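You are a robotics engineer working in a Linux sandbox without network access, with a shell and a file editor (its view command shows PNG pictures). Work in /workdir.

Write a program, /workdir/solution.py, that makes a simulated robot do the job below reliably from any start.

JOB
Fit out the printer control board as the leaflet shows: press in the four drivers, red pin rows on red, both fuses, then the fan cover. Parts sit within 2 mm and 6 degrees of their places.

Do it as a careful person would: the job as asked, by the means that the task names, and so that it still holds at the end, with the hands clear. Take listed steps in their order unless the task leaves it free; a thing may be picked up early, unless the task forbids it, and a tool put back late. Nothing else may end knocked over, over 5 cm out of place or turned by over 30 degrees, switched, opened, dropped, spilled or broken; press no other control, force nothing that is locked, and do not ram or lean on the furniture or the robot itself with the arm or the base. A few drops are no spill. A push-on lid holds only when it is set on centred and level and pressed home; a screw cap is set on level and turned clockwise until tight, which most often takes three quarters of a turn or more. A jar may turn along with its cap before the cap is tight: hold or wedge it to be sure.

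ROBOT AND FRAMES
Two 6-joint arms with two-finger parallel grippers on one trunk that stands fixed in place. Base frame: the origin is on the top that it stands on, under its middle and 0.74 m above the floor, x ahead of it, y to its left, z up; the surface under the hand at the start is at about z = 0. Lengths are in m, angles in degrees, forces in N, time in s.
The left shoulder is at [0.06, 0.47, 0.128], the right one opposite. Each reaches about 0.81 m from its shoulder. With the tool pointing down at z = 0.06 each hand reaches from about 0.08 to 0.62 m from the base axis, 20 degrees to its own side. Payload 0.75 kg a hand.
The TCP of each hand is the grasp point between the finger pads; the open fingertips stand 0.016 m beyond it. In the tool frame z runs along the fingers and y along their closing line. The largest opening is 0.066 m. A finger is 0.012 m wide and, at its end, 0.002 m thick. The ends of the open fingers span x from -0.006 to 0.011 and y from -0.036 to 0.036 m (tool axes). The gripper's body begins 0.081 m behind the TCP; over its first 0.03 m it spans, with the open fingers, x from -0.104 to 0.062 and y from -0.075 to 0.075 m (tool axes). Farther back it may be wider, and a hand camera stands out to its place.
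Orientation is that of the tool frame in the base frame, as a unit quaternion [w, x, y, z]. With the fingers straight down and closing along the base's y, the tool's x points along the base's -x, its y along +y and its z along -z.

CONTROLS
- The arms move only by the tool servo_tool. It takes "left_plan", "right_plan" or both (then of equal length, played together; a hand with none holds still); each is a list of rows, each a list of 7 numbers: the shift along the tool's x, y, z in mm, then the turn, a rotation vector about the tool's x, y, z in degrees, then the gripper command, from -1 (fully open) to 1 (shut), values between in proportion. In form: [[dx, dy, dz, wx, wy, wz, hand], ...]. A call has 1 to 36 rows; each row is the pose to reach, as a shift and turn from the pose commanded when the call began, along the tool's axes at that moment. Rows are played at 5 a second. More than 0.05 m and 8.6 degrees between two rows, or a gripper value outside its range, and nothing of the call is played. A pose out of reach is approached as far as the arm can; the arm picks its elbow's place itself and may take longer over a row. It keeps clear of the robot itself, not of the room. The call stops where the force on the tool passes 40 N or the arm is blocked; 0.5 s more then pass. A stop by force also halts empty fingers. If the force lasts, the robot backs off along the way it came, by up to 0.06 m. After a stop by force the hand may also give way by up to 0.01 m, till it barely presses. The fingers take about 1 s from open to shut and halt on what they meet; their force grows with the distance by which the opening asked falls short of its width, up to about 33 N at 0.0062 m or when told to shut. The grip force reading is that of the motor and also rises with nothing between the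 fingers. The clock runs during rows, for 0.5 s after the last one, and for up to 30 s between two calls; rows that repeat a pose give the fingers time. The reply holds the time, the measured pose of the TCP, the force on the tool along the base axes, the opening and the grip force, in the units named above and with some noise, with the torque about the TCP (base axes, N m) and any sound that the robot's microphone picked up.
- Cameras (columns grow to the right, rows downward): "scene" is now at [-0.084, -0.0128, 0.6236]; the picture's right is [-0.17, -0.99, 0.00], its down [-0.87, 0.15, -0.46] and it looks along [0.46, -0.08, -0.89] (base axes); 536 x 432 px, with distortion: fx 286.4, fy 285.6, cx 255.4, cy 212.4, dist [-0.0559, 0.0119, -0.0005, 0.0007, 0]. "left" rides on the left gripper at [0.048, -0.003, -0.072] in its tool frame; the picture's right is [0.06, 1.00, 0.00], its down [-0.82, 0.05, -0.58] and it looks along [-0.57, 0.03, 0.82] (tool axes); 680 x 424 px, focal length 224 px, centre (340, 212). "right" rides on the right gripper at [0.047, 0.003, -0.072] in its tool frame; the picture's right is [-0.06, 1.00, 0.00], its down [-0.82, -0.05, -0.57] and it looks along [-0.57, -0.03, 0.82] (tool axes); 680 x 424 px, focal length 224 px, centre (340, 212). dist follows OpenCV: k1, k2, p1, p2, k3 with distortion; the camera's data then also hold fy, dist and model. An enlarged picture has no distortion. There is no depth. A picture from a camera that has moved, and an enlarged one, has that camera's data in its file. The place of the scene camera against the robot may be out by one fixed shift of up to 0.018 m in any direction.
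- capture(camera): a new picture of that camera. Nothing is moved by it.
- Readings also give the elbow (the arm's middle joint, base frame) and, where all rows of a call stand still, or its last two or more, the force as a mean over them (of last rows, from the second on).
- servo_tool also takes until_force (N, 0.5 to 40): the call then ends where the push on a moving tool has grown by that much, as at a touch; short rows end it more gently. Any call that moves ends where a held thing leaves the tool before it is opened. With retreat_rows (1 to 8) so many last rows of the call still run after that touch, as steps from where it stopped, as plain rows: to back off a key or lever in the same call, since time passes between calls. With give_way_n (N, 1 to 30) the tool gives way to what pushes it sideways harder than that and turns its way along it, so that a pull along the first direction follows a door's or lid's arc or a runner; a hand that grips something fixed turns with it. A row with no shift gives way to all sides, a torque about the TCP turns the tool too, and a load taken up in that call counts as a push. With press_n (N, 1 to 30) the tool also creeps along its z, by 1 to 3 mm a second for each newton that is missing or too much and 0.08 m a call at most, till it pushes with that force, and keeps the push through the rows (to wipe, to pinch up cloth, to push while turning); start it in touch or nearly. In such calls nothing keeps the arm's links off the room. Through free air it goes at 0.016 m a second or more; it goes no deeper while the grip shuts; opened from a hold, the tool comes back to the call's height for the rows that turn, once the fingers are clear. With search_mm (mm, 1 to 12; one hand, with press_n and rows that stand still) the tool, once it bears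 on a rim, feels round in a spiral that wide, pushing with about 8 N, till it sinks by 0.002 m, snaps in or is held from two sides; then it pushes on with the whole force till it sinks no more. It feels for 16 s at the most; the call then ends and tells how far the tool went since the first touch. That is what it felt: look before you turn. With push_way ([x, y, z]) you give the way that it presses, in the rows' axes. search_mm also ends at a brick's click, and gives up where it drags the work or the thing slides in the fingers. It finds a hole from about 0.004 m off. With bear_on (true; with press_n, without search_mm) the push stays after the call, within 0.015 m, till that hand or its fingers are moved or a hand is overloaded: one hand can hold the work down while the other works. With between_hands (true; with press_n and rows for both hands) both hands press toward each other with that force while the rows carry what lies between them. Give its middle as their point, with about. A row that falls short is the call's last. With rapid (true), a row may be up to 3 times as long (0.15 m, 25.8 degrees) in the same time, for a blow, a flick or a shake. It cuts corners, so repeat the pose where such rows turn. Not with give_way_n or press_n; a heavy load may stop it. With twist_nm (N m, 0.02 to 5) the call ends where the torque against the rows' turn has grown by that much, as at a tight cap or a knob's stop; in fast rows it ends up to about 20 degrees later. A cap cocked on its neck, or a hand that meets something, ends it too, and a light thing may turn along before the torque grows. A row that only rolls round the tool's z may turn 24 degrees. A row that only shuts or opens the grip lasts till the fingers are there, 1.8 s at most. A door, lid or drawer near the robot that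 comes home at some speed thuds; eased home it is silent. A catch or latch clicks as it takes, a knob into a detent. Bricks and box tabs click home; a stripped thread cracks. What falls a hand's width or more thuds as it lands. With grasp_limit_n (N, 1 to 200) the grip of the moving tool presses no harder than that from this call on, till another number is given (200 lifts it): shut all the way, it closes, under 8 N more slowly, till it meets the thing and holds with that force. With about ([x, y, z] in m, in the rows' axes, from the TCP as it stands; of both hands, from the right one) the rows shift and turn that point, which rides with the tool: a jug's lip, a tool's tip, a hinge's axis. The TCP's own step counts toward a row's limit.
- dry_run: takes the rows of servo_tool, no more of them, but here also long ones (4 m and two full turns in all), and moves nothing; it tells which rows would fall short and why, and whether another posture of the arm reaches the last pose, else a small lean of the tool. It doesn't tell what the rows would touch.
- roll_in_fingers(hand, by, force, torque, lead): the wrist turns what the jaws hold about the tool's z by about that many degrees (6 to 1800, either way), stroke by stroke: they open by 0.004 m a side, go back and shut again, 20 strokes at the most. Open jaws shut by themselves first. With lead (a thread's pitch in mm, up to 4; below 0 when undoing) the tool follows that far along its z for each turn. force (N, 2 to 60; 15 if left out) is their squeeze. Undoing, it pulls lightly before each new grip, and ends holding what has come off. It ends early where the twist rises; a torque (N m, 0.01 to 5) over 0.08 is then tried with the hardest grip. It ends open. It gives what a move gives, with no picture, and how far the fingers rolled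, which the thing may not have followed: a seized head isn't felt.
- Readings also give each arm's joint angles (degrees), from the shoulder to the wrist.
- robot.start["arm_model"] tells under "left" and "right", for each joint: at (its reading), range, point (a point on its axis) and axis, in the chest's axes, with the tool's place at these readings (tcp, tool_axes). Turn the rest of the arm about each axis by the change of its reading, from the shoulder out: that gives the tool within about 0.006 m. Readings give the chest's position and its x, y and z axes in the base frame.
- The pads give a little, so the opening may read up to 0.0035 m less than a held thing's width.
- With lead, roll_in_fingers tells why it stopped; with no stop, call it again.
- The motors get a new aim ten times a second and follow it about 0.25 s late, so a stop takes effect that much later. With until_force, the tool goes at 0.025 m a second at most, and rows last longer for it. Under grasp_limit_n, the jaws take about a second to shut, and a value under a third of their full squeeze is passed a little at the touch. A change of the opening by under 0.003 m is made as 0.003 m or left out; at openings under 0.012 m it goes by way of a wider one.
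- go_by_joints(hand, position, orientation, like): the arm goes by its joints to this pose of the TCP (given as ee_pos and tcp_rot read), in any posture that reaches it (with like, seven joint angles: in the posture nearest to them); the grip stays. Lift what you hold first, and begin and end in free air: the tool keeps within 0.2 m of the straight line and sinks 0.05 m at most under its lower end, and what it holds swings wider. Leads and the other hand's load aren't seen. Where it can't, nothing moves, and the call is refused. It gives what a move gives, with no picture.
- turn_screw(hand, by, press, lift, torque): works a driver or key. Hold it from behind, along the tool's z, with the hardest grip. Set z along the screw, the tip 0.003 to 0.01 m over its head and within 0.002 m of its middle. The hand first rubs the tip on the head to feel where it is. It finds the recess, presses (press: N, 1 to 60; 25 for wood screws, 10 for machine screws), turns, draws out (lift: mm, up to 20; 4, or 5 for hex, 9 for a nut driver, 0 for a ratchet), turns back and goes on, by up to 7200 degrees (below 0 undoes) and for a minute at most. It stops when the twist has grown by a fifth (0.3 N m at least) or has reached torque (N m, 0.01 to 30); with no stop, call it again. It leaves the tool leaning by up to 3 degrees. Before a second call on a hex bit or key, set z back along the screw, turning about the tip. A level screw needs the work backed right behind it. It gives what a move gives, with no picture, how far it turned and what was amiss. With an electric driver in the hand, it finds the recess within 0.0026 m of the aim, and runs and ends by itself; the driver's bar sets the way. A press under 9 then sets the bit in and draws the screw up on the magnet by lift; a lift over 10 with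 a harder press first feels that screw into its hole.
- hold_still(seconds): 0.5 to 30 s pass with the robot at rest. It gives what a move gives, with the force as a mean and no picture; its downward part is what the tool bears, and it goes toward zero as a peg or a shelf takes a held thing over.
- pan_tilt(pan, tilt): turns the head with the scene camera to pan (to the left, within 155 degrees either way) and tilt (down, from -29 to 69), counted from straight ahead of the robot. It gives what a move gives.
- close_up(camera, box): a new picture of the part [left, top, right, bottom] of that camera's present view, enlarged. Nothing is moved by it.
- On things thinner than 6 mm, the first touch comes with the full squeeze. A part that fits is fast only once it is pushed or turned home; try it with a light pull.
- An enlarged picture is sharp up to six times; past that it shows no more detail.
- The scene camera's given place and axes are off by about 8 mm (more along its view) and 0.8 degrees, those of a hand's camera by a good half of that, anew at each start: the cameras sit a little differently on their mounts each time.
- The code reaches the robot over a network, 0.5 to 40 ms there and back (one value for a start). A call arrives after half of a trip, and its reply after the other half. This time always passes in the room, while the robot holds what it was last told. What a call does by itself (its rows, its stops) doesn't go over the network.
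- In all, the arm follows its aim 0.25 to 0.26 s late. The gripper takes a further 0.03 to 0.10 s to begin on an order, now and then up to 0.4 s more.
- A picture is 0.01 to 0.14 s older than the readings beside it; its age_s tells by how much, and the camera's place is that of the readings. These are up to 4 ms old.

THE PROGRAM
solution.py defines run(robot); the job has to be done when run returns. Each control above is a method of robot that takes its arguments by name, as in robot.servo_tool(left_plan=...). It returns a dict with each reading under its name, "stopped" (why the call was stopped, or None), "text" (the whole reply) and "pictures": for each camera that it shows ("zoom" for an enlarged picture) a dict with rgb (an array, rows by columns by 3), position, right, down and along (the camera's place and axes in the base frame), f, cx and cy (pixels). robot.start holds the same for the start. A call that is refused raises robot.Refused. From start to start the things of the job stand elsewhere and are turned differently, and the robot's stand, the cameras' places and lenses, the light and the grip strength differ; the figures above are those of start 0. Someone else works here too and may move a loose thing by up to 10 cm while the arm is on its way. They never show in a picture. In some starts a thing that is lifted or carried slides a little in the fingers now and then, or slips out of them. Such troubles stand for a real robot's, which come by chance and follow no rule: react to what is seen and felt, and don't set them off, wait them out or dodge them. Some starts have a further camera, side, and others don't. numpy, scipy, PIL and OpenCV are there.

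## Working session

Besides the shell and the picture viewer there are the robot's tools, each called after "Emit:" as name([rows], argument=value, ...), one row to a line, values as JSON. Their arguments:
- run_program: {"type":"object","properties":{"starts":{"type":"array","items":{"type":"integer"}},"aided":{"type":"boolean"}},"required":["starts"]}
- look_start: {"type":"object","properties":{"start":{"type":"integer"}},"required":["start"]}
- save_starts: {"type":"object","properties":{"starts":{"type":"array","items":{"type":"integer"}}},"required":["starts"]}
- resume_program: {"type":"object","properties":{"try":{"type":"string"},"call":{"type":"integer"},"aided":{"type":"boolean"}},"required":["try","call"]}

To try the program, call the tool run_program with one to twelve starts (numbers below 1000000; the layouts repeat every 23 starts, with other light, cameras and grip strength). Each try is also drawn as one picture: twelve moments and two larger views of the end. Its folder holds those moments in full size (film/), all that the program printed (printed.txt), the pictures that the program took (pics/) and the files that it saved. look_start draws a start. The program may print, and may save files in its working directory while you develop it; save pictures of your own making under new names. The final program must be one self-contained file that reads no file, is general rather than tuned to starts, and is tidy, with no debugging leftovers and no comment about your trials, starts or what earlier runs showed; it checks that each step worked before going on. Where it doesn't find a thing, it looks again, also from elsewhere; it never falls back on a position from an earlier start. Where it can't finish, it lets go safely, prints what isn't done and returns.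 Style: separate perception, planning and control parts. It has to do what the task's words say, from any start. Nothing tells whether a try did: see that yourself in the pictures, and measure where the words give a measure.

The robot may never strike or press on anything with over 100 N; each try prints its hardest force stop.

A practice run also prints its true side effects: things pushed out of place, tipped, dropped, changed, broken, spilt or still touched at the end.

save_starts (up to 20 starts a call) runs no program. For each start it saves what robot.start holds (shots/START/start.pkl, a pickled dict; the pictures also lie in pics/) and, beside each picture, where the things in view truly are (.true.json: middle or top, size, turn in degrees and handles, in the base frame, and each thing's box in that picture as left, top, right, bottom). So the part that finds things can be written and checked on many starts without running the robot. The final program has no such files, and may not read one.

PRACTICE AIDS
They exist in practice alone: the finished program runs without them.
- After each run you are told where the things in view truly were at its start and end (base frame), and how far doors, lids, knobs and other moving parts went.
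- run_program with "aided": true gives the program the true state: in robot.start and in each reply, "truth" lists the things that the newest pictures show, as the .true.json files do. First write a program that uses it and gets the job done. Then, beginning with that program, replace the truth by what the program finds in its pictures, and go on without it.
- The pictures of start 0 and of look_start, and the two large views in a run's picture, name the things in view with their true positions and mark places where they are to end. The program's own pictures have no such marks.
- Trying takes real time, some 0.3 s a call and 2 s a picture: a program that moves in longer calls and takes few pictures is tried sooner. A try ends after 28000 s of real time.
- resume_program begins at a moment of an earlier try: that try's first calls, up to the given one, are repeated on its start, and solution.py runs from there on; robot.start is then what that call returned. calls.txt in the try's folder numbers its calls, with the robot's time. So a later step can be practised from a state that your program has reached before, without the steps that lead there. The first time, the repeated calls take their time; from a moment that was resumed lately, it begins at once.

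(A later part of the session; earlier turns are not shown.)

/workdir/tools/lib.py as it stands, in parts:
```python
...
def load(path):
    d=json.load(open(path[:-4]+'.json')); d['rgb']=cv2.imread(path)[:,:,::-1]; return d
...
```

```bash
cd /workdir && grep -n "cost\|STALL\|pick miss\|down" runs/036_start7/notes.txt | sed -n '1,40p' | cut -c1-170; grep -n "cost\|STALL" runs/036_start10/notes.txt | sed -n '9,30p' | cut -c1-170
```

```text
2:whD(257,-290,7.5;-154,105) right grip0 tilt -37->54 to whD(280,-380,12.3;0,14) cost 2.44
5:pick miss [ 1.52 -0.02 -0.44] opening 0.013
8:down [ 1.01 -0.7   0.72]
9:whD(281,-381,11.0;-0,0) right grip0 tilt 16->16 to SEAT cost 1.14
12:pick miss [-1.03  0.19 -1.39] opening 0.013
24:whD(110,-1,7.5;176,105) right grip0 tilt 21->21 to whD(140,60,7.5;-100,105) cost 3.64
26:PICK STALLED [-4.67  0.05 -5.7 ]
27:whD(110,-2,7.5;175,105) left grip0 tilt 7->7 to whD(140,60,7.5;60,105) cost 3.57
30:pick miss [ 0.49 -0.11  0.65] opening 0.013
33:down [ 1.01  0.94 -1.38]
34:whD(141,61,7.5;60,105) left grip0 tilt -41->50 to whD(140,60,12.3;80,14) cost 2.55
36:PICK STALLED [ 4.42  2.37 -3.13]
37:whD(140,61,7.5;60,105) left grip0 tilt 7->7 to whD(140,60,7.5;60,105) cost 3.57
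40:pick miss [ 0.82  0.14 -1.33] opening 0.013
43:down [ 0.76  0.52 -0.42]
44:whD(141,61,7.5;60,105) left grip0 tilt 7->7 to whD(140,60,7.5;60,105) cost 3.57
47:pick miss [-0.34  0.4  -2.3 ] opening 0.013
50:down [-0.02 -0.3  -1.56]
51:whD(140,60,7.5;60,105) left grip0 tilt 7->7 to whD(140,60,7.5;60,105) cost 3.57
54:pick miss [-0.23 -1.24 -1.5 ] opening 0.013
57:down [ 0.66 -0.52 -1.42]
58:whD(141,59,7.5;60,105) left grip0 tilt 7->7 to whD(140,60,7.5;60,105) cost 3.57
61:pick miss [ 0.13 -1.26  0.33] opening 0.013
64:down [ 1.83 -1.2  -1.41]
65:whD(142,59,7.5;60,105) left grip0 tilt 7->7 to whD(140,60,7.5;60,105) cost 3.57
68:pick miss [-0.13 -0.16 -0.84] opening 0.013
71:down [-1.18 -0.35 -1.43]
72:whD(139,60,7.5;60,105) left grip0 tilt 7->7 to whD(140,60,7.5;60,105) cost 3.57
75:pick miss [ 1.15 -0.61 -0.35] opening 0.017
78:down [ 1.5  -0.29 -1.52]
79:whD(142,60,7.5;60,105) left grip0 tilt 7->7 to whD(140,60,7.5;60,105) cost 3.57
82:pick miss [ 0.63 -0.29 -1.26] opening 0.013
85:down [ 1.04 -0.95 -1.42]
86:whD(141,59,7.5;60,105) left grip0 tilt 7->7 to whD(140,60,7.5;60,105) cost 3.57
89:pick miss [ 0.47 -0.99 -0.68] opening 0.013
92:down [ 2.11 -0.97 -1.3 ]
93:whD(142,59,7.5;60,105) left grip0 tilt 7->7 to whD(140,60,7.5;60,105) cost 3.57
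96:pick miss [-0.51  0.91 -2.15] opening 0.013
99:down [ 1.58 -0.78 -1.29]
100:whD(142,59,7.5;60,105) left grip0 tilt 7->7 to whD(140,60,7.5;60,105) cost 3.57
82:grD(429,-250,7.5;11,105) right grip0 tilt -37->54 to grD(120,-210,12.3;40,14) cost 2.42
89:grD(119,-210,11.0;40,0) right grip0 tilt 12->12 to SEAT cost 1.11
104:reF(351,-149,2.2;63,87) right grip1 tilt -1->-1 to reF(120,-210,2.2;-60,87) cost 5.01
111:reF(121,-207,2.2;-60,87) left grip1 tilt 55->-32 to SEAT cost 3.78
113:PICK STALLED [-44.87   6.51 -33.46]
114:reF(124,-210,2.2;-61,87) right grip1 tilt 1->1 to reF(120,-160,2.2;-120,87) cost 5.01
121:reF(121,-159,2.2;-120,87) right grip1 tilt 1->1 to reF(120,-160,2.2;-120,87) cost 5.01
128:reF(120,-159,2.2;-120,87) right grip1 tilt 1->1 to reF(120,-160,2.2;-120,87) cost 5.01
135:reF(120,-158,2.2;-120,87) right grip1 tilt 1->1 to reF(120,-160,2.2;-120,87) cost 5.01
142:reF(121,-159,2.2;-120,87) right grip1 tilt 1->1 to reF(120,-160,2.2;-120,87) cost 5.01
149:reF(121,-158,2.2;-120,87) right grip1 tilt 1->1 to reF(120,-160,2.2;-120,87) cost 5.01
156:reF(120,-158,2.2;-120,87) right grip1 tilt 1->1 to reF(120,-160,2.2;-120,87) cost 5.01
163:reF(120,-158,2.2;-120,87) right grip1 tilt 1->1 to reF(120,-160,2.2;-120,87) cost 5.01
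170:reF(120,-157,2.2;-120,87) right grip1 tilt 1->1 to reF(120,-160,2.2;-120,87) cost 5.01
177:reF(119,-156,2.2;-120,87) right grip1 tilt 1->1 to reF(120,-160,2.2;-120,87) cost 5.01
184:reF(119,-158,2.2;-120,87) right grip1 tilt 1->1 to reF(120,-160,2.2;-120,87) cost 5.01
191:reF(119,-157,2.2;-120,87) right grip1 tilt 1->1 to reF(120,-160,2.2;-120,87) cost 5.01
198:reF(120,-156,2.2;-120,87) right grip1 tilt 1->1 to reF(120,-160,2.2;-120,87) cost 5.01
205:reF(118,-157,2.2;-120,87) right grip1 tilt 1->1 to reF(120,-160,2.2;-120,87) cost 5.01
212:reF(118,-157,2.2;-120,87) right grip1 tilt 1->1 to reF(120,-160,2.2;-120,87) cost 5.01
219:reF(118,-158,2.2;-120,87) right grip1 tilt 1->1 to reF(120,-160,2.2;-120,87) cost 5.01
226:reF(119,-157,2.2;-120,87) right grip1 tilt 1->1 to reF(120,-160,2.2;-120,87) cost 5.01
```

```bash
cd /workdir && cat > /tmp/a.py <<'EOF'
import pickle,sys,numpy as np
np.set_printoptions(precision=2,suppress=True,linewidth=200)
M=pickle.load(open('/workdir/runs/036_start7/moves.pkl','rb'))
for i,(t,side,n,q,aim,f,op,p,heard,st) in enumerate(M[:-1]):
    if (258<t<276 or 322<t<342) : print(f'{t:.1f} {side[0]} n{n}',(p*1000).round(1),'q-aim',np.degrees(q-M[i+1][4]).round(2) if M[i+1][1]==side else '',f,op)
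EOF
python3 /tmp/a.py
```

```text
259.0 r n2 [107.7  -8.1  66.8] q-aim [ 0.08  1.17  0.04 -0.    0.57 -0.15] [-1.3 -0.4 -1.4] 0.027
261.1 r n8 [109.9 -10.6  26.1] q-aim [ 0.16  0.2  -0.43  0.29  0.65 -0.17] [0.2 1.9 3.3] 0.027
261.9 r n1 [109.7 -12.2  25.7] q-aim [ 0.04  1.17  0.29 -0.16  0.18  0.12] [-0.9 -1.3 -1.9] 0.027
262.6 r n1 [109.8 -12.5  25.6] q-aim [ 0.    1.2   0.29 -0.05  0.73 -0.37] [-0.3 -2.1 -1.2] 0.027
263.3 r n1 [109.2 -10.9  26.4] q-aim [ 0.02  1.18  0.25  0.14  0.44 -0.14] [-0.2  1.4 -1.2] 0.027
264.1 r n1 [109.5 -10.9  26.5] q-aim [0.02 1.19 0.3  0.29 0.14 0.01] [ 0.3 -2.8 -3.2] 0.027
264.8 r n1 [110.3 -10.9  26.5] q-aim [ 0.02 -0.06  0.23 -0.56  0.21  0.41] [-0.1 -0.1  1.2] 0.027
265.6 r n1 [109.8 -10.9  26.4] q-aim [ 0.01 -0.3   0.23 -0.18  0.22  0.32] [-0.3  0.   0.6] 0.027
266.3 r n1 [109.8 -10.9  26.3] q-aim [ 0.01 -0.55  0.25 -0.18  0.18  0.32] [ 0.5 -0.1  0.9] 0.027
267.0 r n1 [109.6 -11.6  26.4] q-aim [ 0.03  1.18  0.23 -0.05  0.49 -0.11] [ 0.1 -0.1 -4.9] 0.027
269.9 r n12 [110.4  -9.4  81.3] q-aim [-0.16  1.21  0.41  0.51  0.04 -0.92] [-0.7 -0.7 -5.4] 0.027
270.7 r n1 [110.4  -9.2  81.6] q-aim [ 0.01  1.14  0.25 -0.02  0.17 -0.06] [-1.   0.5 -5.1] 0.027
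272.2 r n2 [110.7  -8.9  82.2] q-aim [-0.02  1.09  0.19 -0.01  0.17 -0.17] [-0.9  1.4 -3. ] 0.066
323.4 l n2 [129.   67.7  64.4] q-aim [ 0.02  1.23  0.07  0.02  0.3  -0.01] [ 0.5  0.5 -0.5] 0.0658
330.2 l n13 [123.3  68.9  58.7] q-aim [ 0.05  0.27 -0.39 -0.48  0.17  0.21] [ 0.  -1.1  3.6] 0.0658
331.2 l n1 [123.3  68.8  58.8] q-aim [ 0.    1.04  0.32 -0.11 -0.02 -0.11] [-0.1  3.2 -1.4] 0.0658
332.6 l n2 [123.4  68.3  59.3] q-aim [-0.03  1.03  0.32  0.18 -0.01 -0.55] [ 0.9  0.7 -0.3] 0.0268
334.5 l n7 [122.   67.2  20.6] q-aim [ 0.06  0.13 -0.38 -0.57  0.2   0.36] [-0.3 -1.1  4.5] 0.0268
335.3 l n1 [122.   68.4  19.8] q-aim [-0.3   1.1   0.24 -0.17  0.09  0.2 ] [-0.7  3.8  1.3] 0.0268
336.0 l n1 [122.4  68.4  19.9] q-aim [-0.22  1.06  0.25 -0.31 -0.01  0.47] [-1.   2.6  1.4] 0.0268
336.7 l n1 [122.4  68.5  19.8] q-aim [-0.2   1.09  0.24 -0.35  0.02  0.47] [-0.1  3.1  1.2] 0.0268
337.5 l n1 [123.2  68.5  20. ] q-aim [-0.11  1.08  0.22 -0.54  0.04  0.51] [-0.6  2.4  0.7] 0.0268
338.2 l n1 [123.2  68.5  19.7] q-aim [ 0.   -0.14  0.26 -0.19 -0.01  0.1 ] [0.9 6.2 4.6] 0.0268
338.9 l n1 [123.2  67.8  19.8] q-aim [-0.05 -0.36  0.27  0.26 -0.05 -0.  ] [-1.   4.2  9.2] 0.0268
339.7 l n1 [123.3  67.5  19.5] q-aim [-0.06 -0.56  0.26  0.45 -0.05  0.09] [-0.8  4.9 10.6] 0.0268
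340.4 l n1 [123.5  67.2  19.8] q-aim [ 0.    1.09  0.26 -0.03  0.04  0.  ] [-2.4 -1.8  0.3] 0.0268
```

```bash
cd /workdir && ls runs/036_start7/film runs/036_start7/pics | head -30; ls runs/036_start7/pics | wc -l; grep -n " 33[01]\.\| 340\." runs/036_start7/calls.txt
```

```text
runs/036_start7/film:
00_0s.png
01_42s.png
02_98s.png
03_150s.png
04_216s.png
05_306s.png
06_470s.png
07_642s.png
08_793s.png
09_926s.png
10_1140s.png
11_1267s.png

runs/036_start7/pics:
000_left.json
000_left.png
000_right.json
000_right.png
000_scene.json
000_scene.png
012_right.json
012_right.png
013_zoom.json
013_zoom.png
014_zoom.json
014_zoom.png
015_zoom.json
015_zoom.png
017_right.json
656
260:260 330.2 s servo_tool
261:261 330.2 s capture
262:262 330.3 s close_up
263:263 331.2 s servo_tool
273:273 340.4 s servo_tool
```

```bash
cd /workdir && ls runs/036_start7/pics | grep "^26[0-9]\|^27"; python3 - <<'EOF'
import cv2,glob,numpy as np
a=cv2.imread('/workdir/runs/036_start7/film/05_306s.png'); b=cv2.imread(glob.glob('/workdir/runs/036_start7/pics/26[01]_left.png')[0])
print(a.shape,b.shape)
h=480; a=cv2.resize(a,(a.shape[1]*h//a.shape[0],h)); b=cv2.resize(b,(b.shape[1]*h//b.shape[0],h)); cv2.imwrite('/workdir/v/a.png',np.hstack([a,b]))
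EOF
```

```text
267_left.json
267_left.png
268_zoom.json
268_zoom.png
272_left.json
272_left.png
273_zoom.json
273_zoom.png
277_left.json
277_left.png
278_zoom.json
278_zoom.pngTraceback (most recent call last):
  File "<stdin>", line 2, in <module>
IndexError: list index out of range
```

```bash
cd /workdir && python3 - <<'EOF'
import cv2,glob,numpy as np,json
for f in sorted(glob.glob('/workdir/runs/036_start7/pics/*_left.json')):
    j=json.load(open(f)); p=np.array(j['position'])
    if np.linalg.norm(p[:2]-[0.1,0.08])<0.09 and p[2]<0.17: print(f[-13:],p.round(3),np.round(j['along'],2))
EOF
```

```text
023_left.json [0.182 0.045 0.128] [-0.64  0.29 -0.71]
026_left.json [0.182 0.046 0.129] [-0.64  0.29 -0.71]
042_left.json [0.183 0.047 0.129] [-0.63  0.28 -0.72]
053_left.json [0.183 0.047 0.083] [-0.63  0.29 -0.72]
061_left.json [0.182 0.048 0.128] [-0.64  0.28 -0.71]
084_left.json [0.181 0.045 0.084] [-0.63  0.28 -0.72]
089_left.json [0.181 0.045 0.128] [-0.63  0.28 -0.72]
092_left.json [0.183 0.048 0.127] [-0.63  0.27 -0.73]
116_left.json [0.182 0.045 0.082] [-0.64  0.28 -0.72]
121_left.json [0.182 0.045 0.127] [-0.64  0.28 -0.72]
124_left.json [0.18  0.047 0.128] [-0.63  0.29 -0.72]
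139_left.json [0.184 0.049 0.128] [-0.64  0.28 -0.72]
174_left.json [0.183 0.045 0.127] [-0.64  0.28 -0.72]
258_left.json [0.111 0.044 0.131] [-0.   -0.66 -0.75]
267_left.json [0.114 0.046 0.086] [ 0.   -0.66 -0.75]
272_left.json [0.114 0.046 0.133] [-0.   -0.66 -0.75]
277_left.json [0.183 0.046 0.131] [-0.64  0.27 -0.72]
294_left.json [0.125 0.084 0.145] [ 0.06 -0.08 -0.99]
312_left.json [0.182 0.047 0.127] [-0.63  0.28 -0.72]
335_left.json [0.178 0.051 0.128] [-0.6   0.27 -0.76]
361_left.json [0.182 0.047 0.083] [-0.63  0.28 -0.72]
367_left.json [0.182 0.047 0.127] [-0.63  0.28 -0.72]
370_left.json [0.181 0.049 0.127] [-0.64  0.28 -0.71]
386_left.json [0.183 0.048 0.128] [-0.64  0.28 -0.72]
394_left.json [0.182 0.045 0.082] [-0.64  0.28 -0.72]
399_left.json [0.181 0.044 0.126] [-0.64  0.28 -0.72]
402_left.json [0.18  0.049 0.127] [-0.62  0.27 -0.73]
433_left.json [0.182 0.045 0.127] [-0.63  0.28 -0.72]
437_left.json [0.18  0.048 0.13 ] [-0.64  0.29 -0.71]
468_left.json [0.183 0.048 0.128] [-0.64  0.28 -0.71]
484_left.json [0.182 0.046 0.129] [-0.63  0.28 -0.72]
495_left.json [0.182 0.045 0.084] [-0.63  0.29 -0.72]
500_left.json [0.182 0.045 0.127] [-0.63  0.29 -0.72]
503_left.json [0.183 0.047 0.13 ] [-0.63  0.28 -0.72]
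536_left.json [0.178 0.05  0.13 ] [-0.61  0.26 -0.75]
561_left.json [0.183 0.045 0.084] [-0.63  0.28 -0.72]
566_left.json [0.182 0.045 0.128] [-0.63  0.28 -0.72]
569_left.json [0.181 0.048 0.129] [-0.63  0.27 -0.73]
606_left.json [0.184 0.05  0.126] [-0.65  0.26 -0.72]
632_left.json [0.183 0.046 0.083] [-0.63  0.28 -0.73]
640_left.json [0.181 0.048 0.127] [-0.64  0.28 -0.72]
673_left.json [0.183 0.048 0.127] [-0.64  0.27 -0.72]
723_left.json [0.183 0.047 0.128] [-0.64  0.28 -0.71]
740_left.json [0.177 0.052 0.13 ] [-0.59  0.25 -0.77]
771_left.json [0.181 0.045 0.127] [-0.63  0.31 -0.71]
803_left.json [0.179 0.051 0.12 ] [-0.65  0.28 -0.71]
833_left.json [0.182 0.05  0.128] [-0.64  0.28 -0.72]
857_left.json [0.183 0.047 0.083] [-0.63  0.28 -0.72]
865_left.json [0.18  0.049 0.129] [-0.61  0.26 -0.75]
898_left.json [0.183 0.047 0.13 ] [-0.64  0.28 -0.72]
921_left.json [0.182 0.045 0.084] [-0.63  0.28 -0.72]
926_left.json [0.182 0.044 0.127] [-0.63  0.29 -0.72]
929_left.json [0.18  0.049 0.129] [-0.63  0.28 -0.72]
961_left.json [0.176 0.052 0.13 ] [-0.57  0.26 -0.78]
976_left.json [0.183 0.047 0.131] [-0.63  0.28 -0.72]
986_left.json [0.183 0.047 0.082] [-0.64  0.28 -0.72]
991_left.json [0.183 0.047 0.126] [-0.64  0.27 -0.72]
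994_left.json [0.18  0.049 0.128] [-0.62  0.27 -0.74]
```

```bash
cd /workdir && python3 - <<'EOF'
import cv2,glob,numpy as np
a=cv2.imread('/workdir/runs/036_start7/film/05_306s.png'); b=cv2.imread('/workdir/runs/036_start7/pics/294_left.png')
h=424; a=cv2.resize(a,(a.shape[1]*h//a.shape[0],h)); cv2.imwrite('/workdir/v/a.png',np.hstack([a,b]))
EOF
```

```text
(no output)
```

View /workdir/v/a.png

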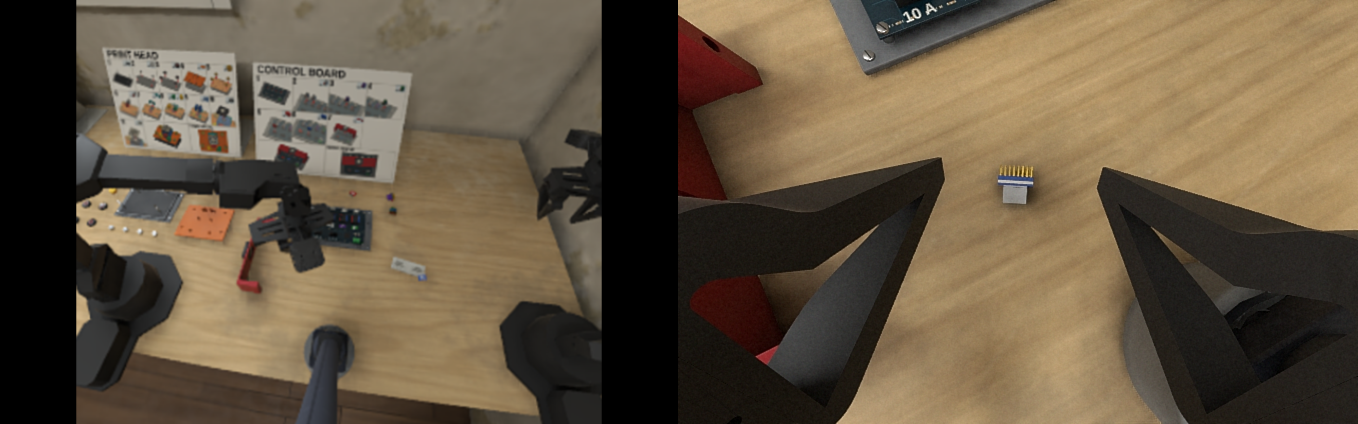

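```bash
cd /workdir && sed -n '94,140p' runs/036_start2/notes.txt | grep -v doubt | cut -c1-220; python3 - <<'EOF'
import pickle,re
D=pickle.load(open('/workdir/runs/038_start1/dry.pkl','rb'))
print(sorted({t.split('(')[0] for _,_,_,t in D},key=len)[-2:])
EOF
```

```text
insert [0. 0. 0.] 0.193 [-0.44 -0.32  1.2 ] None
board 0.68 567 [-0.78 -0.21 -0.14] [-0.04 -0.06 -0.02]
stands [ 0.23 -0.01  1.84] [-0.45 -0.14  1.09]
press [1.05, 0.97, 0.55, -0.07, -0.07] 16 True [ 2.8  5.8 20.6] [-2.03 -0.28 -0.07]
after [0.1  0.28 0.76] [ 0.04 -0.19  1.06]
DONE driver E 618.9
reF(321,-183,2.2;36,87) right grip1 tilt -43->44 to SEAT cost 3.19
TROUBLE 623.8 the red fuse is not where it was
survey [] reF(347,-245,2.2;-144,87) blF(469,-44,2.2;88,87) faC(424,99,24.0;-34,90)
reF(347,-245,2.2;-144,87) right grip1 tilt -43->44 to SEAT cost 3.05
again 1.076 0.284
take 0.689 117 [-0.24 -0.08 -0.44] [-0.01  0.01  0.09]
pick miss [-0.66 -0.54 -1.78] opening 0.018
held 0.018 0.908 [-0.3  -0.09 -0.17] [ 0.04 -0.12 -0.14]
held 0.018 0.78 [ 0.01 -0.01  0.06] [ 0.04  0.04 -0.02]
board 0.65 637 [-0.13  0.36 -0.35] [-0.07 -0.06  0.03]
held 0.018 0.835 [ 0.04  0.01 -0.11] [0.03 0.23 0.09]
board 0.6 469 [-0.42  0.18 -0.55] [-0.13 -0.07 -0.02]
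insert [0. 0. 0.] 0.791 [ 0.96 -0.12  6.13] [1.06 0.01 5.42] [ 0.98 -0.01  3.65] None
board 0.68 512 [-1.16  0.03 -0.22] [ 0.16 -0.36  0.  ]
stands [ 0.26 -1.01  1.59] [  4.48  -5.89 178.91]
press [4.67, 4.57, 3.67, -0.01, -0.9] 16 True [ 4.2 -9.2 19.8] [ 0.39  2.27 -0.9 ]
after [-0.82  0.28  0.9 ] [   0.27    0.21 -179.96]
DONE 10 A fuse 743.2
blF(469,-44,2.2;88,87) right grip1 tilt 13->13 to blF(120,-260,2.2;-40,87) cost 4.29
again 1.114 2.58
take 0.28 80 [-0.02 -0.2  -0.57] [-0.12  0.   -0.22]
pick miss [-0.06 -1.07 -2.5 ] opening 0.017
held 0.017 0.887 [-0.27 -0.08  0.1 ] [ 0.01 -0.26 -0.1 ]
held 0.017 0.802 [ 0.16 -0.    0.09] [ 0.01 -0.37 -0.05]
down [-0.41  0.22  1.78]
blF(120,-260,2.2;-40,87) right grip1 tilt -43->44 to SEAT cost 2.95
again 1.535 0.563
take 0.704 109 [-0.19 -0.21 -0.01] [0.09 0.05 0.07]
pick miss [ 0.07 -0.85 -0.54] opening 0.018
held 0.018 0.973 [-0.11 -0.15 -0.08] [ 0.01  0.08 -0.21]
held 0.018 0.683 [ 0.04  0.   -0.11] [ 0.01  0.09 -0.16]
board 0.66 586 [-0.27  0.32 -0.3 ] [-0.09 -0.03  0.01]
held 0.018 0.813 [ 0.01  0.02 -0.06] [-0.02  0.18  0.09]
board 0.6 482 [-0.57  0.39 -0.44] [-0.05 -0.03  0.01]
insert [0. 0. 0.] 0.22 [-0.56  0.09  6.14] [-0.47 -0.27  5.5 ] [-1.43 -0.36  3.6 ] None
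board 0.71 656 [-0.48  0.21 -0.17] [ 0.06 -0.02  0.01]
stands [-0.18 -0.99  1.25] [ 3.48 -8.32 -0.51]
press [4.61, 3.7, 3.4, 3.2, 2.87, 2.8, 2.89, 2.38, 2.38, 2.28] 31 False [ 2.2  8.8 33.3] [-5.49 -0.87  2.28]
TROUBLE 861.9 the blue fuse is not where it was
['left hand would fall short: row 9, 10, 11, 12, 13, 14, 15, 16, 17, 18, 19, 20, 21, 22, 23, 24 ', 'right hand would fall short: row 9, 10, 11, 12, 13, 14, 15, 16, 17, 18, 19, 20, 21, 22, 23, 24 ']
```

```bash
cd /workdir && python3 - <<'EOF'
import glob,re
for f in sorted(glob.glob('runs/0[23]*/notes.txt')):
    cur=None
    for l in open(f):
        if ' cost ' in l: cur=l if l[2]=='F' and 'SEAT' in l else None; cur and print(f[5:-10],l.split(')')[1].strip()[:30])
        elif cur and l.split()[0] in('insert','stands','press','TROUBLE'): print('     ',re.sub(r'\s+',' ',l)[:150])
EOF
```

```text
034_start0 right grip1 tilt -35->52 to SE
      insert [0. 0. 0.] 0.164 [-0.51 -0.22 6.48] [-0.42 -0.24 5.32] [ 0.26 -0.05 3.19] [ 5.34 0.42 -1.32] snap 
      stands [-2.7 -1.18 2.29] [ -6.7 3.52 179.15] 
034_start0 right grip1 tilt 17->12 to SEA
      stands [-1.11 -0.43 2.31] [ 18.42 2.22 -178.97] 
      press [0.16, -0.78, -1.28, -1.92, -1.99, -2.19, -2.2, -2.33] 25 False [ 6.3 -12.6 32.7] [ 4.17 0.99 -2.33] 
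034_start0 left grip1 tilt -43->44 to SEA
      insert [0. 0. 0.] 0.42 [ 0.37 -0.21 7.43] [-0.01 -0.15 5.38] [ 0.09 -0.15 3.05] [-2.85 0.06 -0.76] snap 
      stands [-0.43 0.26 0.03] [-0.8 -3.75 1.71] 
      press [0.24, -0.22, -0.49, -0.58, -0.58, -1.2, -1.3, -1.42, -1.5, -1.59] 31 False [ 4.3 10. 32.6] [ 0.85 -0.97 -1.59] 
035_start3 right grip1 tilt -31->56 to SE
      insert [0. 0. 0.] 0.283 [ 0.33 -0.18 7.26] [ 0.67 -0.24 4.87] [ 0.81 -0.37 3.34] [ 3.42 -0.08 -0.59] snap 
      stands [-0.01 -0.09 -0.48] [ -2.1 -2.24 178.52] 
      press [-0.17, -0.48] 7 True [-0.2 1.5 9.5] [ 1.12 0.82 -0.48] 
035_start3 right grip1 tilt -43->44 to SE
      insert [0. 0. 0.] 0.193 [0.06 0.44 7.54] [-0.2 0.19 5.51] [-0.15 0.35 3.85] [-3.92 0.22 0.18] None 
      TROUBLE 808.7 the blue fuse is not where it was 
      TROUBLE 1096.7 the blue fuse was not found 
      TROUBLE 1300.7 no free way 
      TROUBLE 1302.7 no free way 
      TROUBLE 1306.0 no free way 
      TROUBLE 1309.4 no free way 
      TROUBLE 1312.8 no free way 
035_start4 left grip1 tilt -31->56 to SEA
      TROUBLE 682.8 the left arm stopped: stopped in row 6 (left hand): the held thing left the tool; the commanded pose is now the measured one 
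035_start4 right grip1 tilt -39->48 to SE
      insert [0. 0. 0.] 0.105 [ 1.06 -0.36 8.01] [1.63 0.35 6.57] [1.4 0.3 3.86] [1.7 0.24 0.48] snap 
      stands [ 0.37 -0. 1.08] [ 2.5 -1.1 177.59] 
      press [-0.51, -0.72] 7 True [-2.5 2.2 11.6] [-1.08 0.02 -0.72] 
035_start4 left grip1 tilt -43->44 to SEA
      TROUBLE 1585.5 the blue fuse is not in the fingers 
035_start5 right grip1 tilt -43->44 to SE
      TROUBLE 832.6 no free way 
      TROUBLE 849.8 no free way 
      TROUBLE 853.2 no free way 
      TROUBLE 856.6 no free way 
      TROUBLE 860.0 no free way 
      TROUBLE 863.5 no free way 
      TROUBLE 866.8 no free way 
035_start6 right grip1 tilt -43->44 to SE
      TROUBLE 684.4 the red fuse is not where it was 
035_start6 right grip1 tilt -43->44 to SE
      insert [0. 0. 0.] 0.739 [ 0.34 -0.14 6.63] [ 0.55 -0.14 5.71] [ 0.57 -0.3 3.71] [4.35 0.13 0.15] snap 
      stands [-1.07 -0.3 -0.58] [ 0.08 -0.17 178.32] 
      press [0.33, -0.04] 7 True [ 1.7 -1. 9.3] [ 1.07 1.1 -0.04] 
035_start6 right grip1 tilt -43->44 to SE
      insert [0. 0. 0.] 0.205 [-0.5 0.31 7.46] [-0.74 0.43 6.06] [-0.99 0.59 4.39] [-5.86 0.4 0.68] None 
      TROUBLE 844.6 the blue fuse is not where it was 
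      TROUBLE 1038.2 the blue fuse was not found 
      TROUBLE 1180.5 the blue fuse was not found 
036_start10 left grip1 tilt 55->-32 to SEA
036_start10 left grip1 tilt 55->-32 to SEA
036_start12 right grip1 tilt -39->48 to SE
      insert [0. 0. 0.] 0.455 [-1.27 0.28 5.73] [-1.33 0.31 5.3 ] [-1.62 0.4 3.95] None 
      stands [-0.05 -0. 4.13] [-1.06 1.38 0.09] 
      press [4.56, 4.48, 3.87, 1.05, 0.75] 16 True [ 1.4 -6.9 15.9] [0.24 0.42 0.75] 
036_start12 right grip1 tilt -43->44 to SE
      insert [0. 0. 0.] 0.197 [0.37 0.32 4.82] [0.23 0.23 4.15] None 
      stands [0.06 0.13 3.42] [0.26 0.01 0.07] 
      press [4.21, 3.9, 3.53, 1.38, 1.27, 1.15, -0.69, -0.79] 25 True [ 4.5 12.3 20.2] [-0.04 -0.77 -0.79] 
036_start2 right grip1 tilt -43->44 to SE
      TROUBLE 623.8 the red fuse is not where it was 
036_start2 right grip1 tilt -43->44 to SE
      insert [0. 0. 0.] 0.791 [ 0.96 -0.12 6.13] [1.06 0.01 5.42] [ 0.98 -0.01 3.65] None 
      stands [ 0.26 -1.01 1.59] [ 4.48 -5.89 178.91] 
      press [4.67, 4.57, 3.67, -0.01, -0.9] 16 True [ 4.2 -9.2 19.8] [ 0.39 2.27 -0.9 ] 
036_start2 right grip1 tilt -43->44 to SE
      insert [0. 0. 0.] 0.22 [-0.56 0.09 6.14] [-0.47 -0.27 5.5 ] [-1.43 -0.36 3.6 ] None 
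      stands [-0.18 -0.99 1.25] [ 3.48 -8.32 -0.51] 
      press [4.61, 3.7, 3.4, 3.2, 2.87, 2.8, 2.89, 2.38, 2.38, 2.28] 31 False [ 2.2 8.8 33.3] [-5.49 -0.87 2.28] 
      TROUBLE 861.9 the blue fuse is not where it was 
      TROUBLE 1053.7 the blue fuse was not found 
      TROUBLE 1237.5 the blue fuse was not found 
      TROUBLE 1425.3 the blue fuse was not found 
      TROUBLE 1625.8 the blue fuse was not found 
      TROUBLE 1802.7 the blue fuse was not found 
      TROUBLE 2026.0 the blue fuse was not found 
036_start4 left grip1 tilt -43->44 to SEA
      insert [0. 0. 0.] 0.228 [-0.82 -0.05 5.38] [-0.64 0.32 4.18] None 
      stands [ 0.2 -0.18 3.13] [ 3.88 -1.44 179.02] 
      press [3.81, 3.62, 3.11, 0.31, 0.18] 16 True [ 0.2 1.3 15.2] [-0.89 2.92 0.18] 
036_start4 right grip1 tilt -43->44 to SE
      insert [0. 0. 0.] 0.281 [-0.78 -1.49 6.73] [-0.83 -1.4 6.72] [-0.54 -1.34 6.8 ] [ 4.31 -1.46 4.73] None 
      TROUBLE 775.2 the blue fuse is not seen in the fingers 
036_start4 right grip1 tilt -43->44 to SE
      insert [0. 0. 0.] 0.401 [-0.71 0.6 8.29] [-0.93 0.23 6.21] [-0.72 0.01 4.13] None 
      stands [0.18 0.1 3.27] [0.43 3.03 0.09] 
      press [3.36, 2.93, 2.53, -0.97, -1.36] 16 True [ 2.4 -5.7 17.2] [-1.18 0.73 -1.36] 
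036_start8 right grip1 tilt -43->44 to SE
      insert [0. 0. 0.] 0.239 [-0.1 0.2 4.43] [-0.19 0.12 4.02] None 
      stands [0.26 0.22 2.92] [-0.31 0.3 -1.69] 
      press [4.13, 3.74, 3.23, 2.56, -0.76, -0.96] 19 True [ 2.8 5.3 19.4] [-0.25 -0.6 -0.96] 
036_start8 right grip1 tilt -31->56 to SE
      insert [0. 0. 0.] 0.218 [-0.48 0.12 4.61] [-0.5 0.27 4.61] [-0.46 -0.13 2.82] None 
      stands [0.42 0.35 2.74] [ 0.42 4.06 -0.25] 
      press [2.94, 2.84, 2.54, -0.77, -0.98] 16 True [ 5. 9.4 17. ] [-1.76 -1.68 -0.98] 
```

```bash
cd /workdir && python3 - <<'EOF'
import glob,re
for f in sorted(glob.glob('runs/03[56]*/notes.txt')):
    cur=None
    for l in open(f):
        if ' cost ' in l: cur=l if l[2]!='F' and 'SEAT' in l else None
        elif cur and l.split()[0] in('insert',) and (l.count('[')>3 or cur[0]=='f'): print(f[5:-10],cur[:3],cur.split(')')[1].strip()[:26],re.sub(r'\s+',' ',l)[7:150])
EOF
```

```text
035_start3 whD right grip0 tilt 12->12 to [0. 0. 0.] 0.255 [0.12 1.22 6.83] [0.08 0.97 6.94] [ 0.02 -1.47 3.95] [-0.11 -1.61 1.94] None 
035_start3 grD right grip0 tilt 12->12 to [0. 0. 0.] 0.412 [0.31 0.92 6.38] [0.31 0.92 6.38] [0.3 0.9 6.38] [0.3 0.8 6.28] None 
035_start3 grD right grip0 tilt 12->12 to [0. 0. 0.] 0.188 [0.56 1.26 6.88] [0.48 1.29 6.87] [0.5 1.22 6.79] [0.4 1.12 6.78] None 
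035_start4 grD right grip0 tilt 12->12 to [0. 0. 0.] 0.272 [0.74 0.95 7.49] [0.65 0.93 7.47] [0.63 0.88 7.51] [0.6 0.76 7.52] None 
035_start4 grD right grip0 tilt 12->12 to [0. 0. 0.] 0.499 [0.03 1.41 7.86] [-0.03 1.15 7.87] [-0.19 0.97 7.91] [-0.02 -1.84 5.36] None 
035_start4 grD right grip0 tilt 12->12 to [1.2 0. 0. ] 0.957 [ 0.48 -0.94 2.9 ] [ 0.41 -1.03 2.89] [ 0.36 -1.2 2.79] [ 0.26 -1.63 2.85] None 
035_start5 puD right grip0 tilt 8->8 to S [0. 0. 0.] 0.376 [-0.25 -1.24 2.85] [-0.26 -1.35 2.75] [-0.24 -1.59 2.64] [-0.19 -1.69 2.65] None 
035_start6 whD right grip0 tilt 12->12 to [0. 0. 0.] 0.26 [0.51 1.4 7.82] [0.43 1.35 7.81] [0.43 1.35 7.82] [0.27 1.01 7.75] None 
035_start6 whD right grip0 tilt 12->12 to [0. 0. 0.] 0.392 [0.79 1.22 8.34] [0.84 1.29 8.33] [0.74 1.16 8.35] [-0.02 -0.31 8.11] None 
035_start6 whD right grip0 tilt 12->12 to [1.2 0. 0. ] 0.274 [1.89 1.35 8.31] [1.86 1.43 8.38] [1.39 0.58 8.09] [-0.52 -2.37 3.4 ] None 
035_start6 whD right grip0 tilt 12->12 to [0. 0. 0.] 0.542 [ 0.54 -0.84 6.9 ] [-0.53 -1.92 2.98] [-0.7 -1.92 2.97] [-0.81 -2. 2.98] None 
035_start6 puD right grip0 tilt 12->12 to [0. 0. 0.] 0.83 [0.15 0.58 2.59] [0.15 0.68 2.57] [0.16 0.86 2.37] None 
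035_start6 grD right grip0 tilt 12->12 to [0. 0. 0.] 0.288 [0.52 0.69 7.17] [0.44 0.74 7.16] [-0.64 -1.71 3.14] [-1.06 -1.54 2.39] None 
036_start1 whD right grip0 tilt 12->12 to [0. 0. 0.] 0.187 [-0.04 0.54 5.01] [-0.03 0.67 4.99] [-1.17 -0.56 1.43] None 
036_start12 faC left grip1 tilt 16->16 to  [0. 0. 0.] 1.29 [-0.34 0.98 1.57] None 
036_start4 faC left grip1 tilt -50->40 to [0. 0. 0.] 0.201 [ 0.27 -0.3 1.82] None 
036_start8 faC right grip1 tilt -50->40 t [0. 0. 0.] 1.426 [-0.55 -0.35 3.11] [-1.14 -0.45 2.28] None 
```

```bash
cd /workdir && ls runs/036_start2 | tr '\n' ' '; python3 - <<'EOF'
import cv2
im=cv2.imread('/workdir/runs/036_start2/film.png'); print(im.shape)
h=im.shape[0]; cv2.imwrite('/workdir/v/a.png',im[int(h*0.55):])
EOF
```

```text
calls.txt film film.png log.pkl moves.pkl notes.txt pics printed.txt scene.pkl seat0217.jpg seat0220.jpg seat0243.jpg seat0330.jpg seat0334.jpg seat0350.jpg seat0468.jpg seat0474.jpg seat0495.jpg seat0576.jpg seat0580.jpg seat0599.jpg seat0693.jpg seat0698.jpg seat0725.jpg seat0818.jpg seat0823.jpg seat0841.jpg solution.py take0166.jpg take0208.jpg take0283.jpg take0322.jpg take0384.jpg take0420.jpg take0460.jpg take0528.jpg take0568.jpg take0683.jpg take0768.jpg take0807.jpg (1000, 1280, 3)
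```

View /workdir/v/a.png

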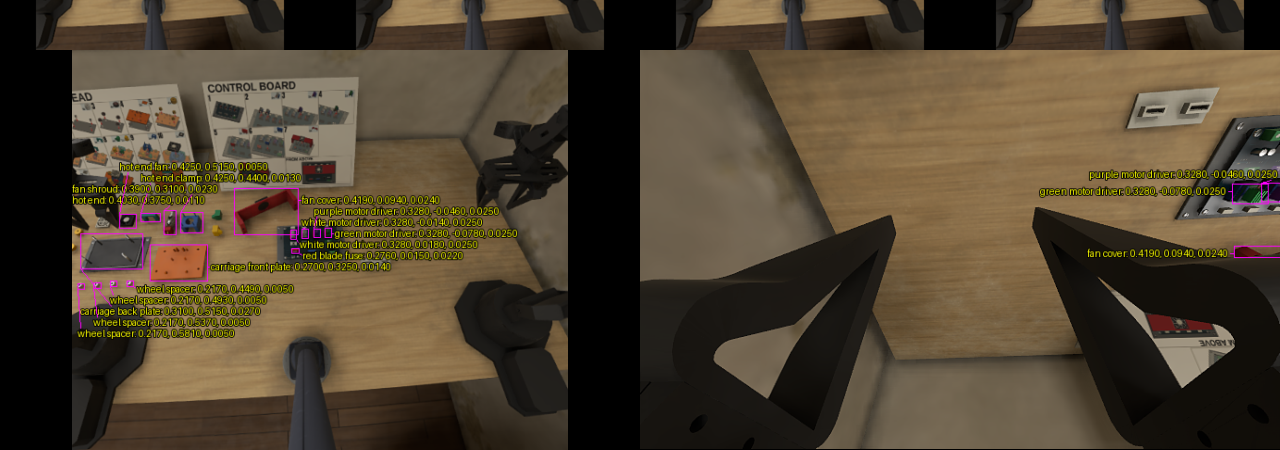

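```bash
cd /workdir && cat tools/show.py; python3 - <<'EOF'
import pickle,cv2,numpy as np
L=pickle.load(open('/workdir/runs/036_start2/log.pkl','rb'))
S=[e for e in L if e['name']=='track' and 835<e['t']<1060]
print([(round(e['t']),e['args'][0]) for e in S])
ims=[cv2.resize(cv2.imdecode(e['jpg'],1)[:,:,::-1],(400,250)) for e in S[:6]]
while len(ims)<6: ims.append(ims[0]*0)
cv2.imwrite('/workdir/v/a.png',np.vstack([np.hstack(ims[:3]),np.hstack(ims[3:])]))
EOF
```

```text
exec(open('/workdir/tools/lib.py').read())
# show.py run selection [cols scale]  e.g. 026 "track -6:" ; extra png names may follow
run=sys.argv[1]; L=logs(run); name,sl=sys.argv[2].split()
idx=[i for i,e in enumerate(L) if name=='all' or e['name'].startswith(name) or (name=='fail' and e['result'] is None and e['name']!='identify')]
idx=eval(f'idx[{sl}]') if ':' in sl else [int(x) for x in sl.split(',')]
ims=[overlay(L[i],str(i)) for i in idx]+[cv2.imread(f) for f in sys.argv[5:]]
cv2.imwrite('v/a.png',mont(ims,int(sys.argv[3]),float(sys.argv[4])))
[(841, 'blue fuse'), (862, 'blue fuse'), (914, 'blue fuse'), (933, 'blue fuse')]
```

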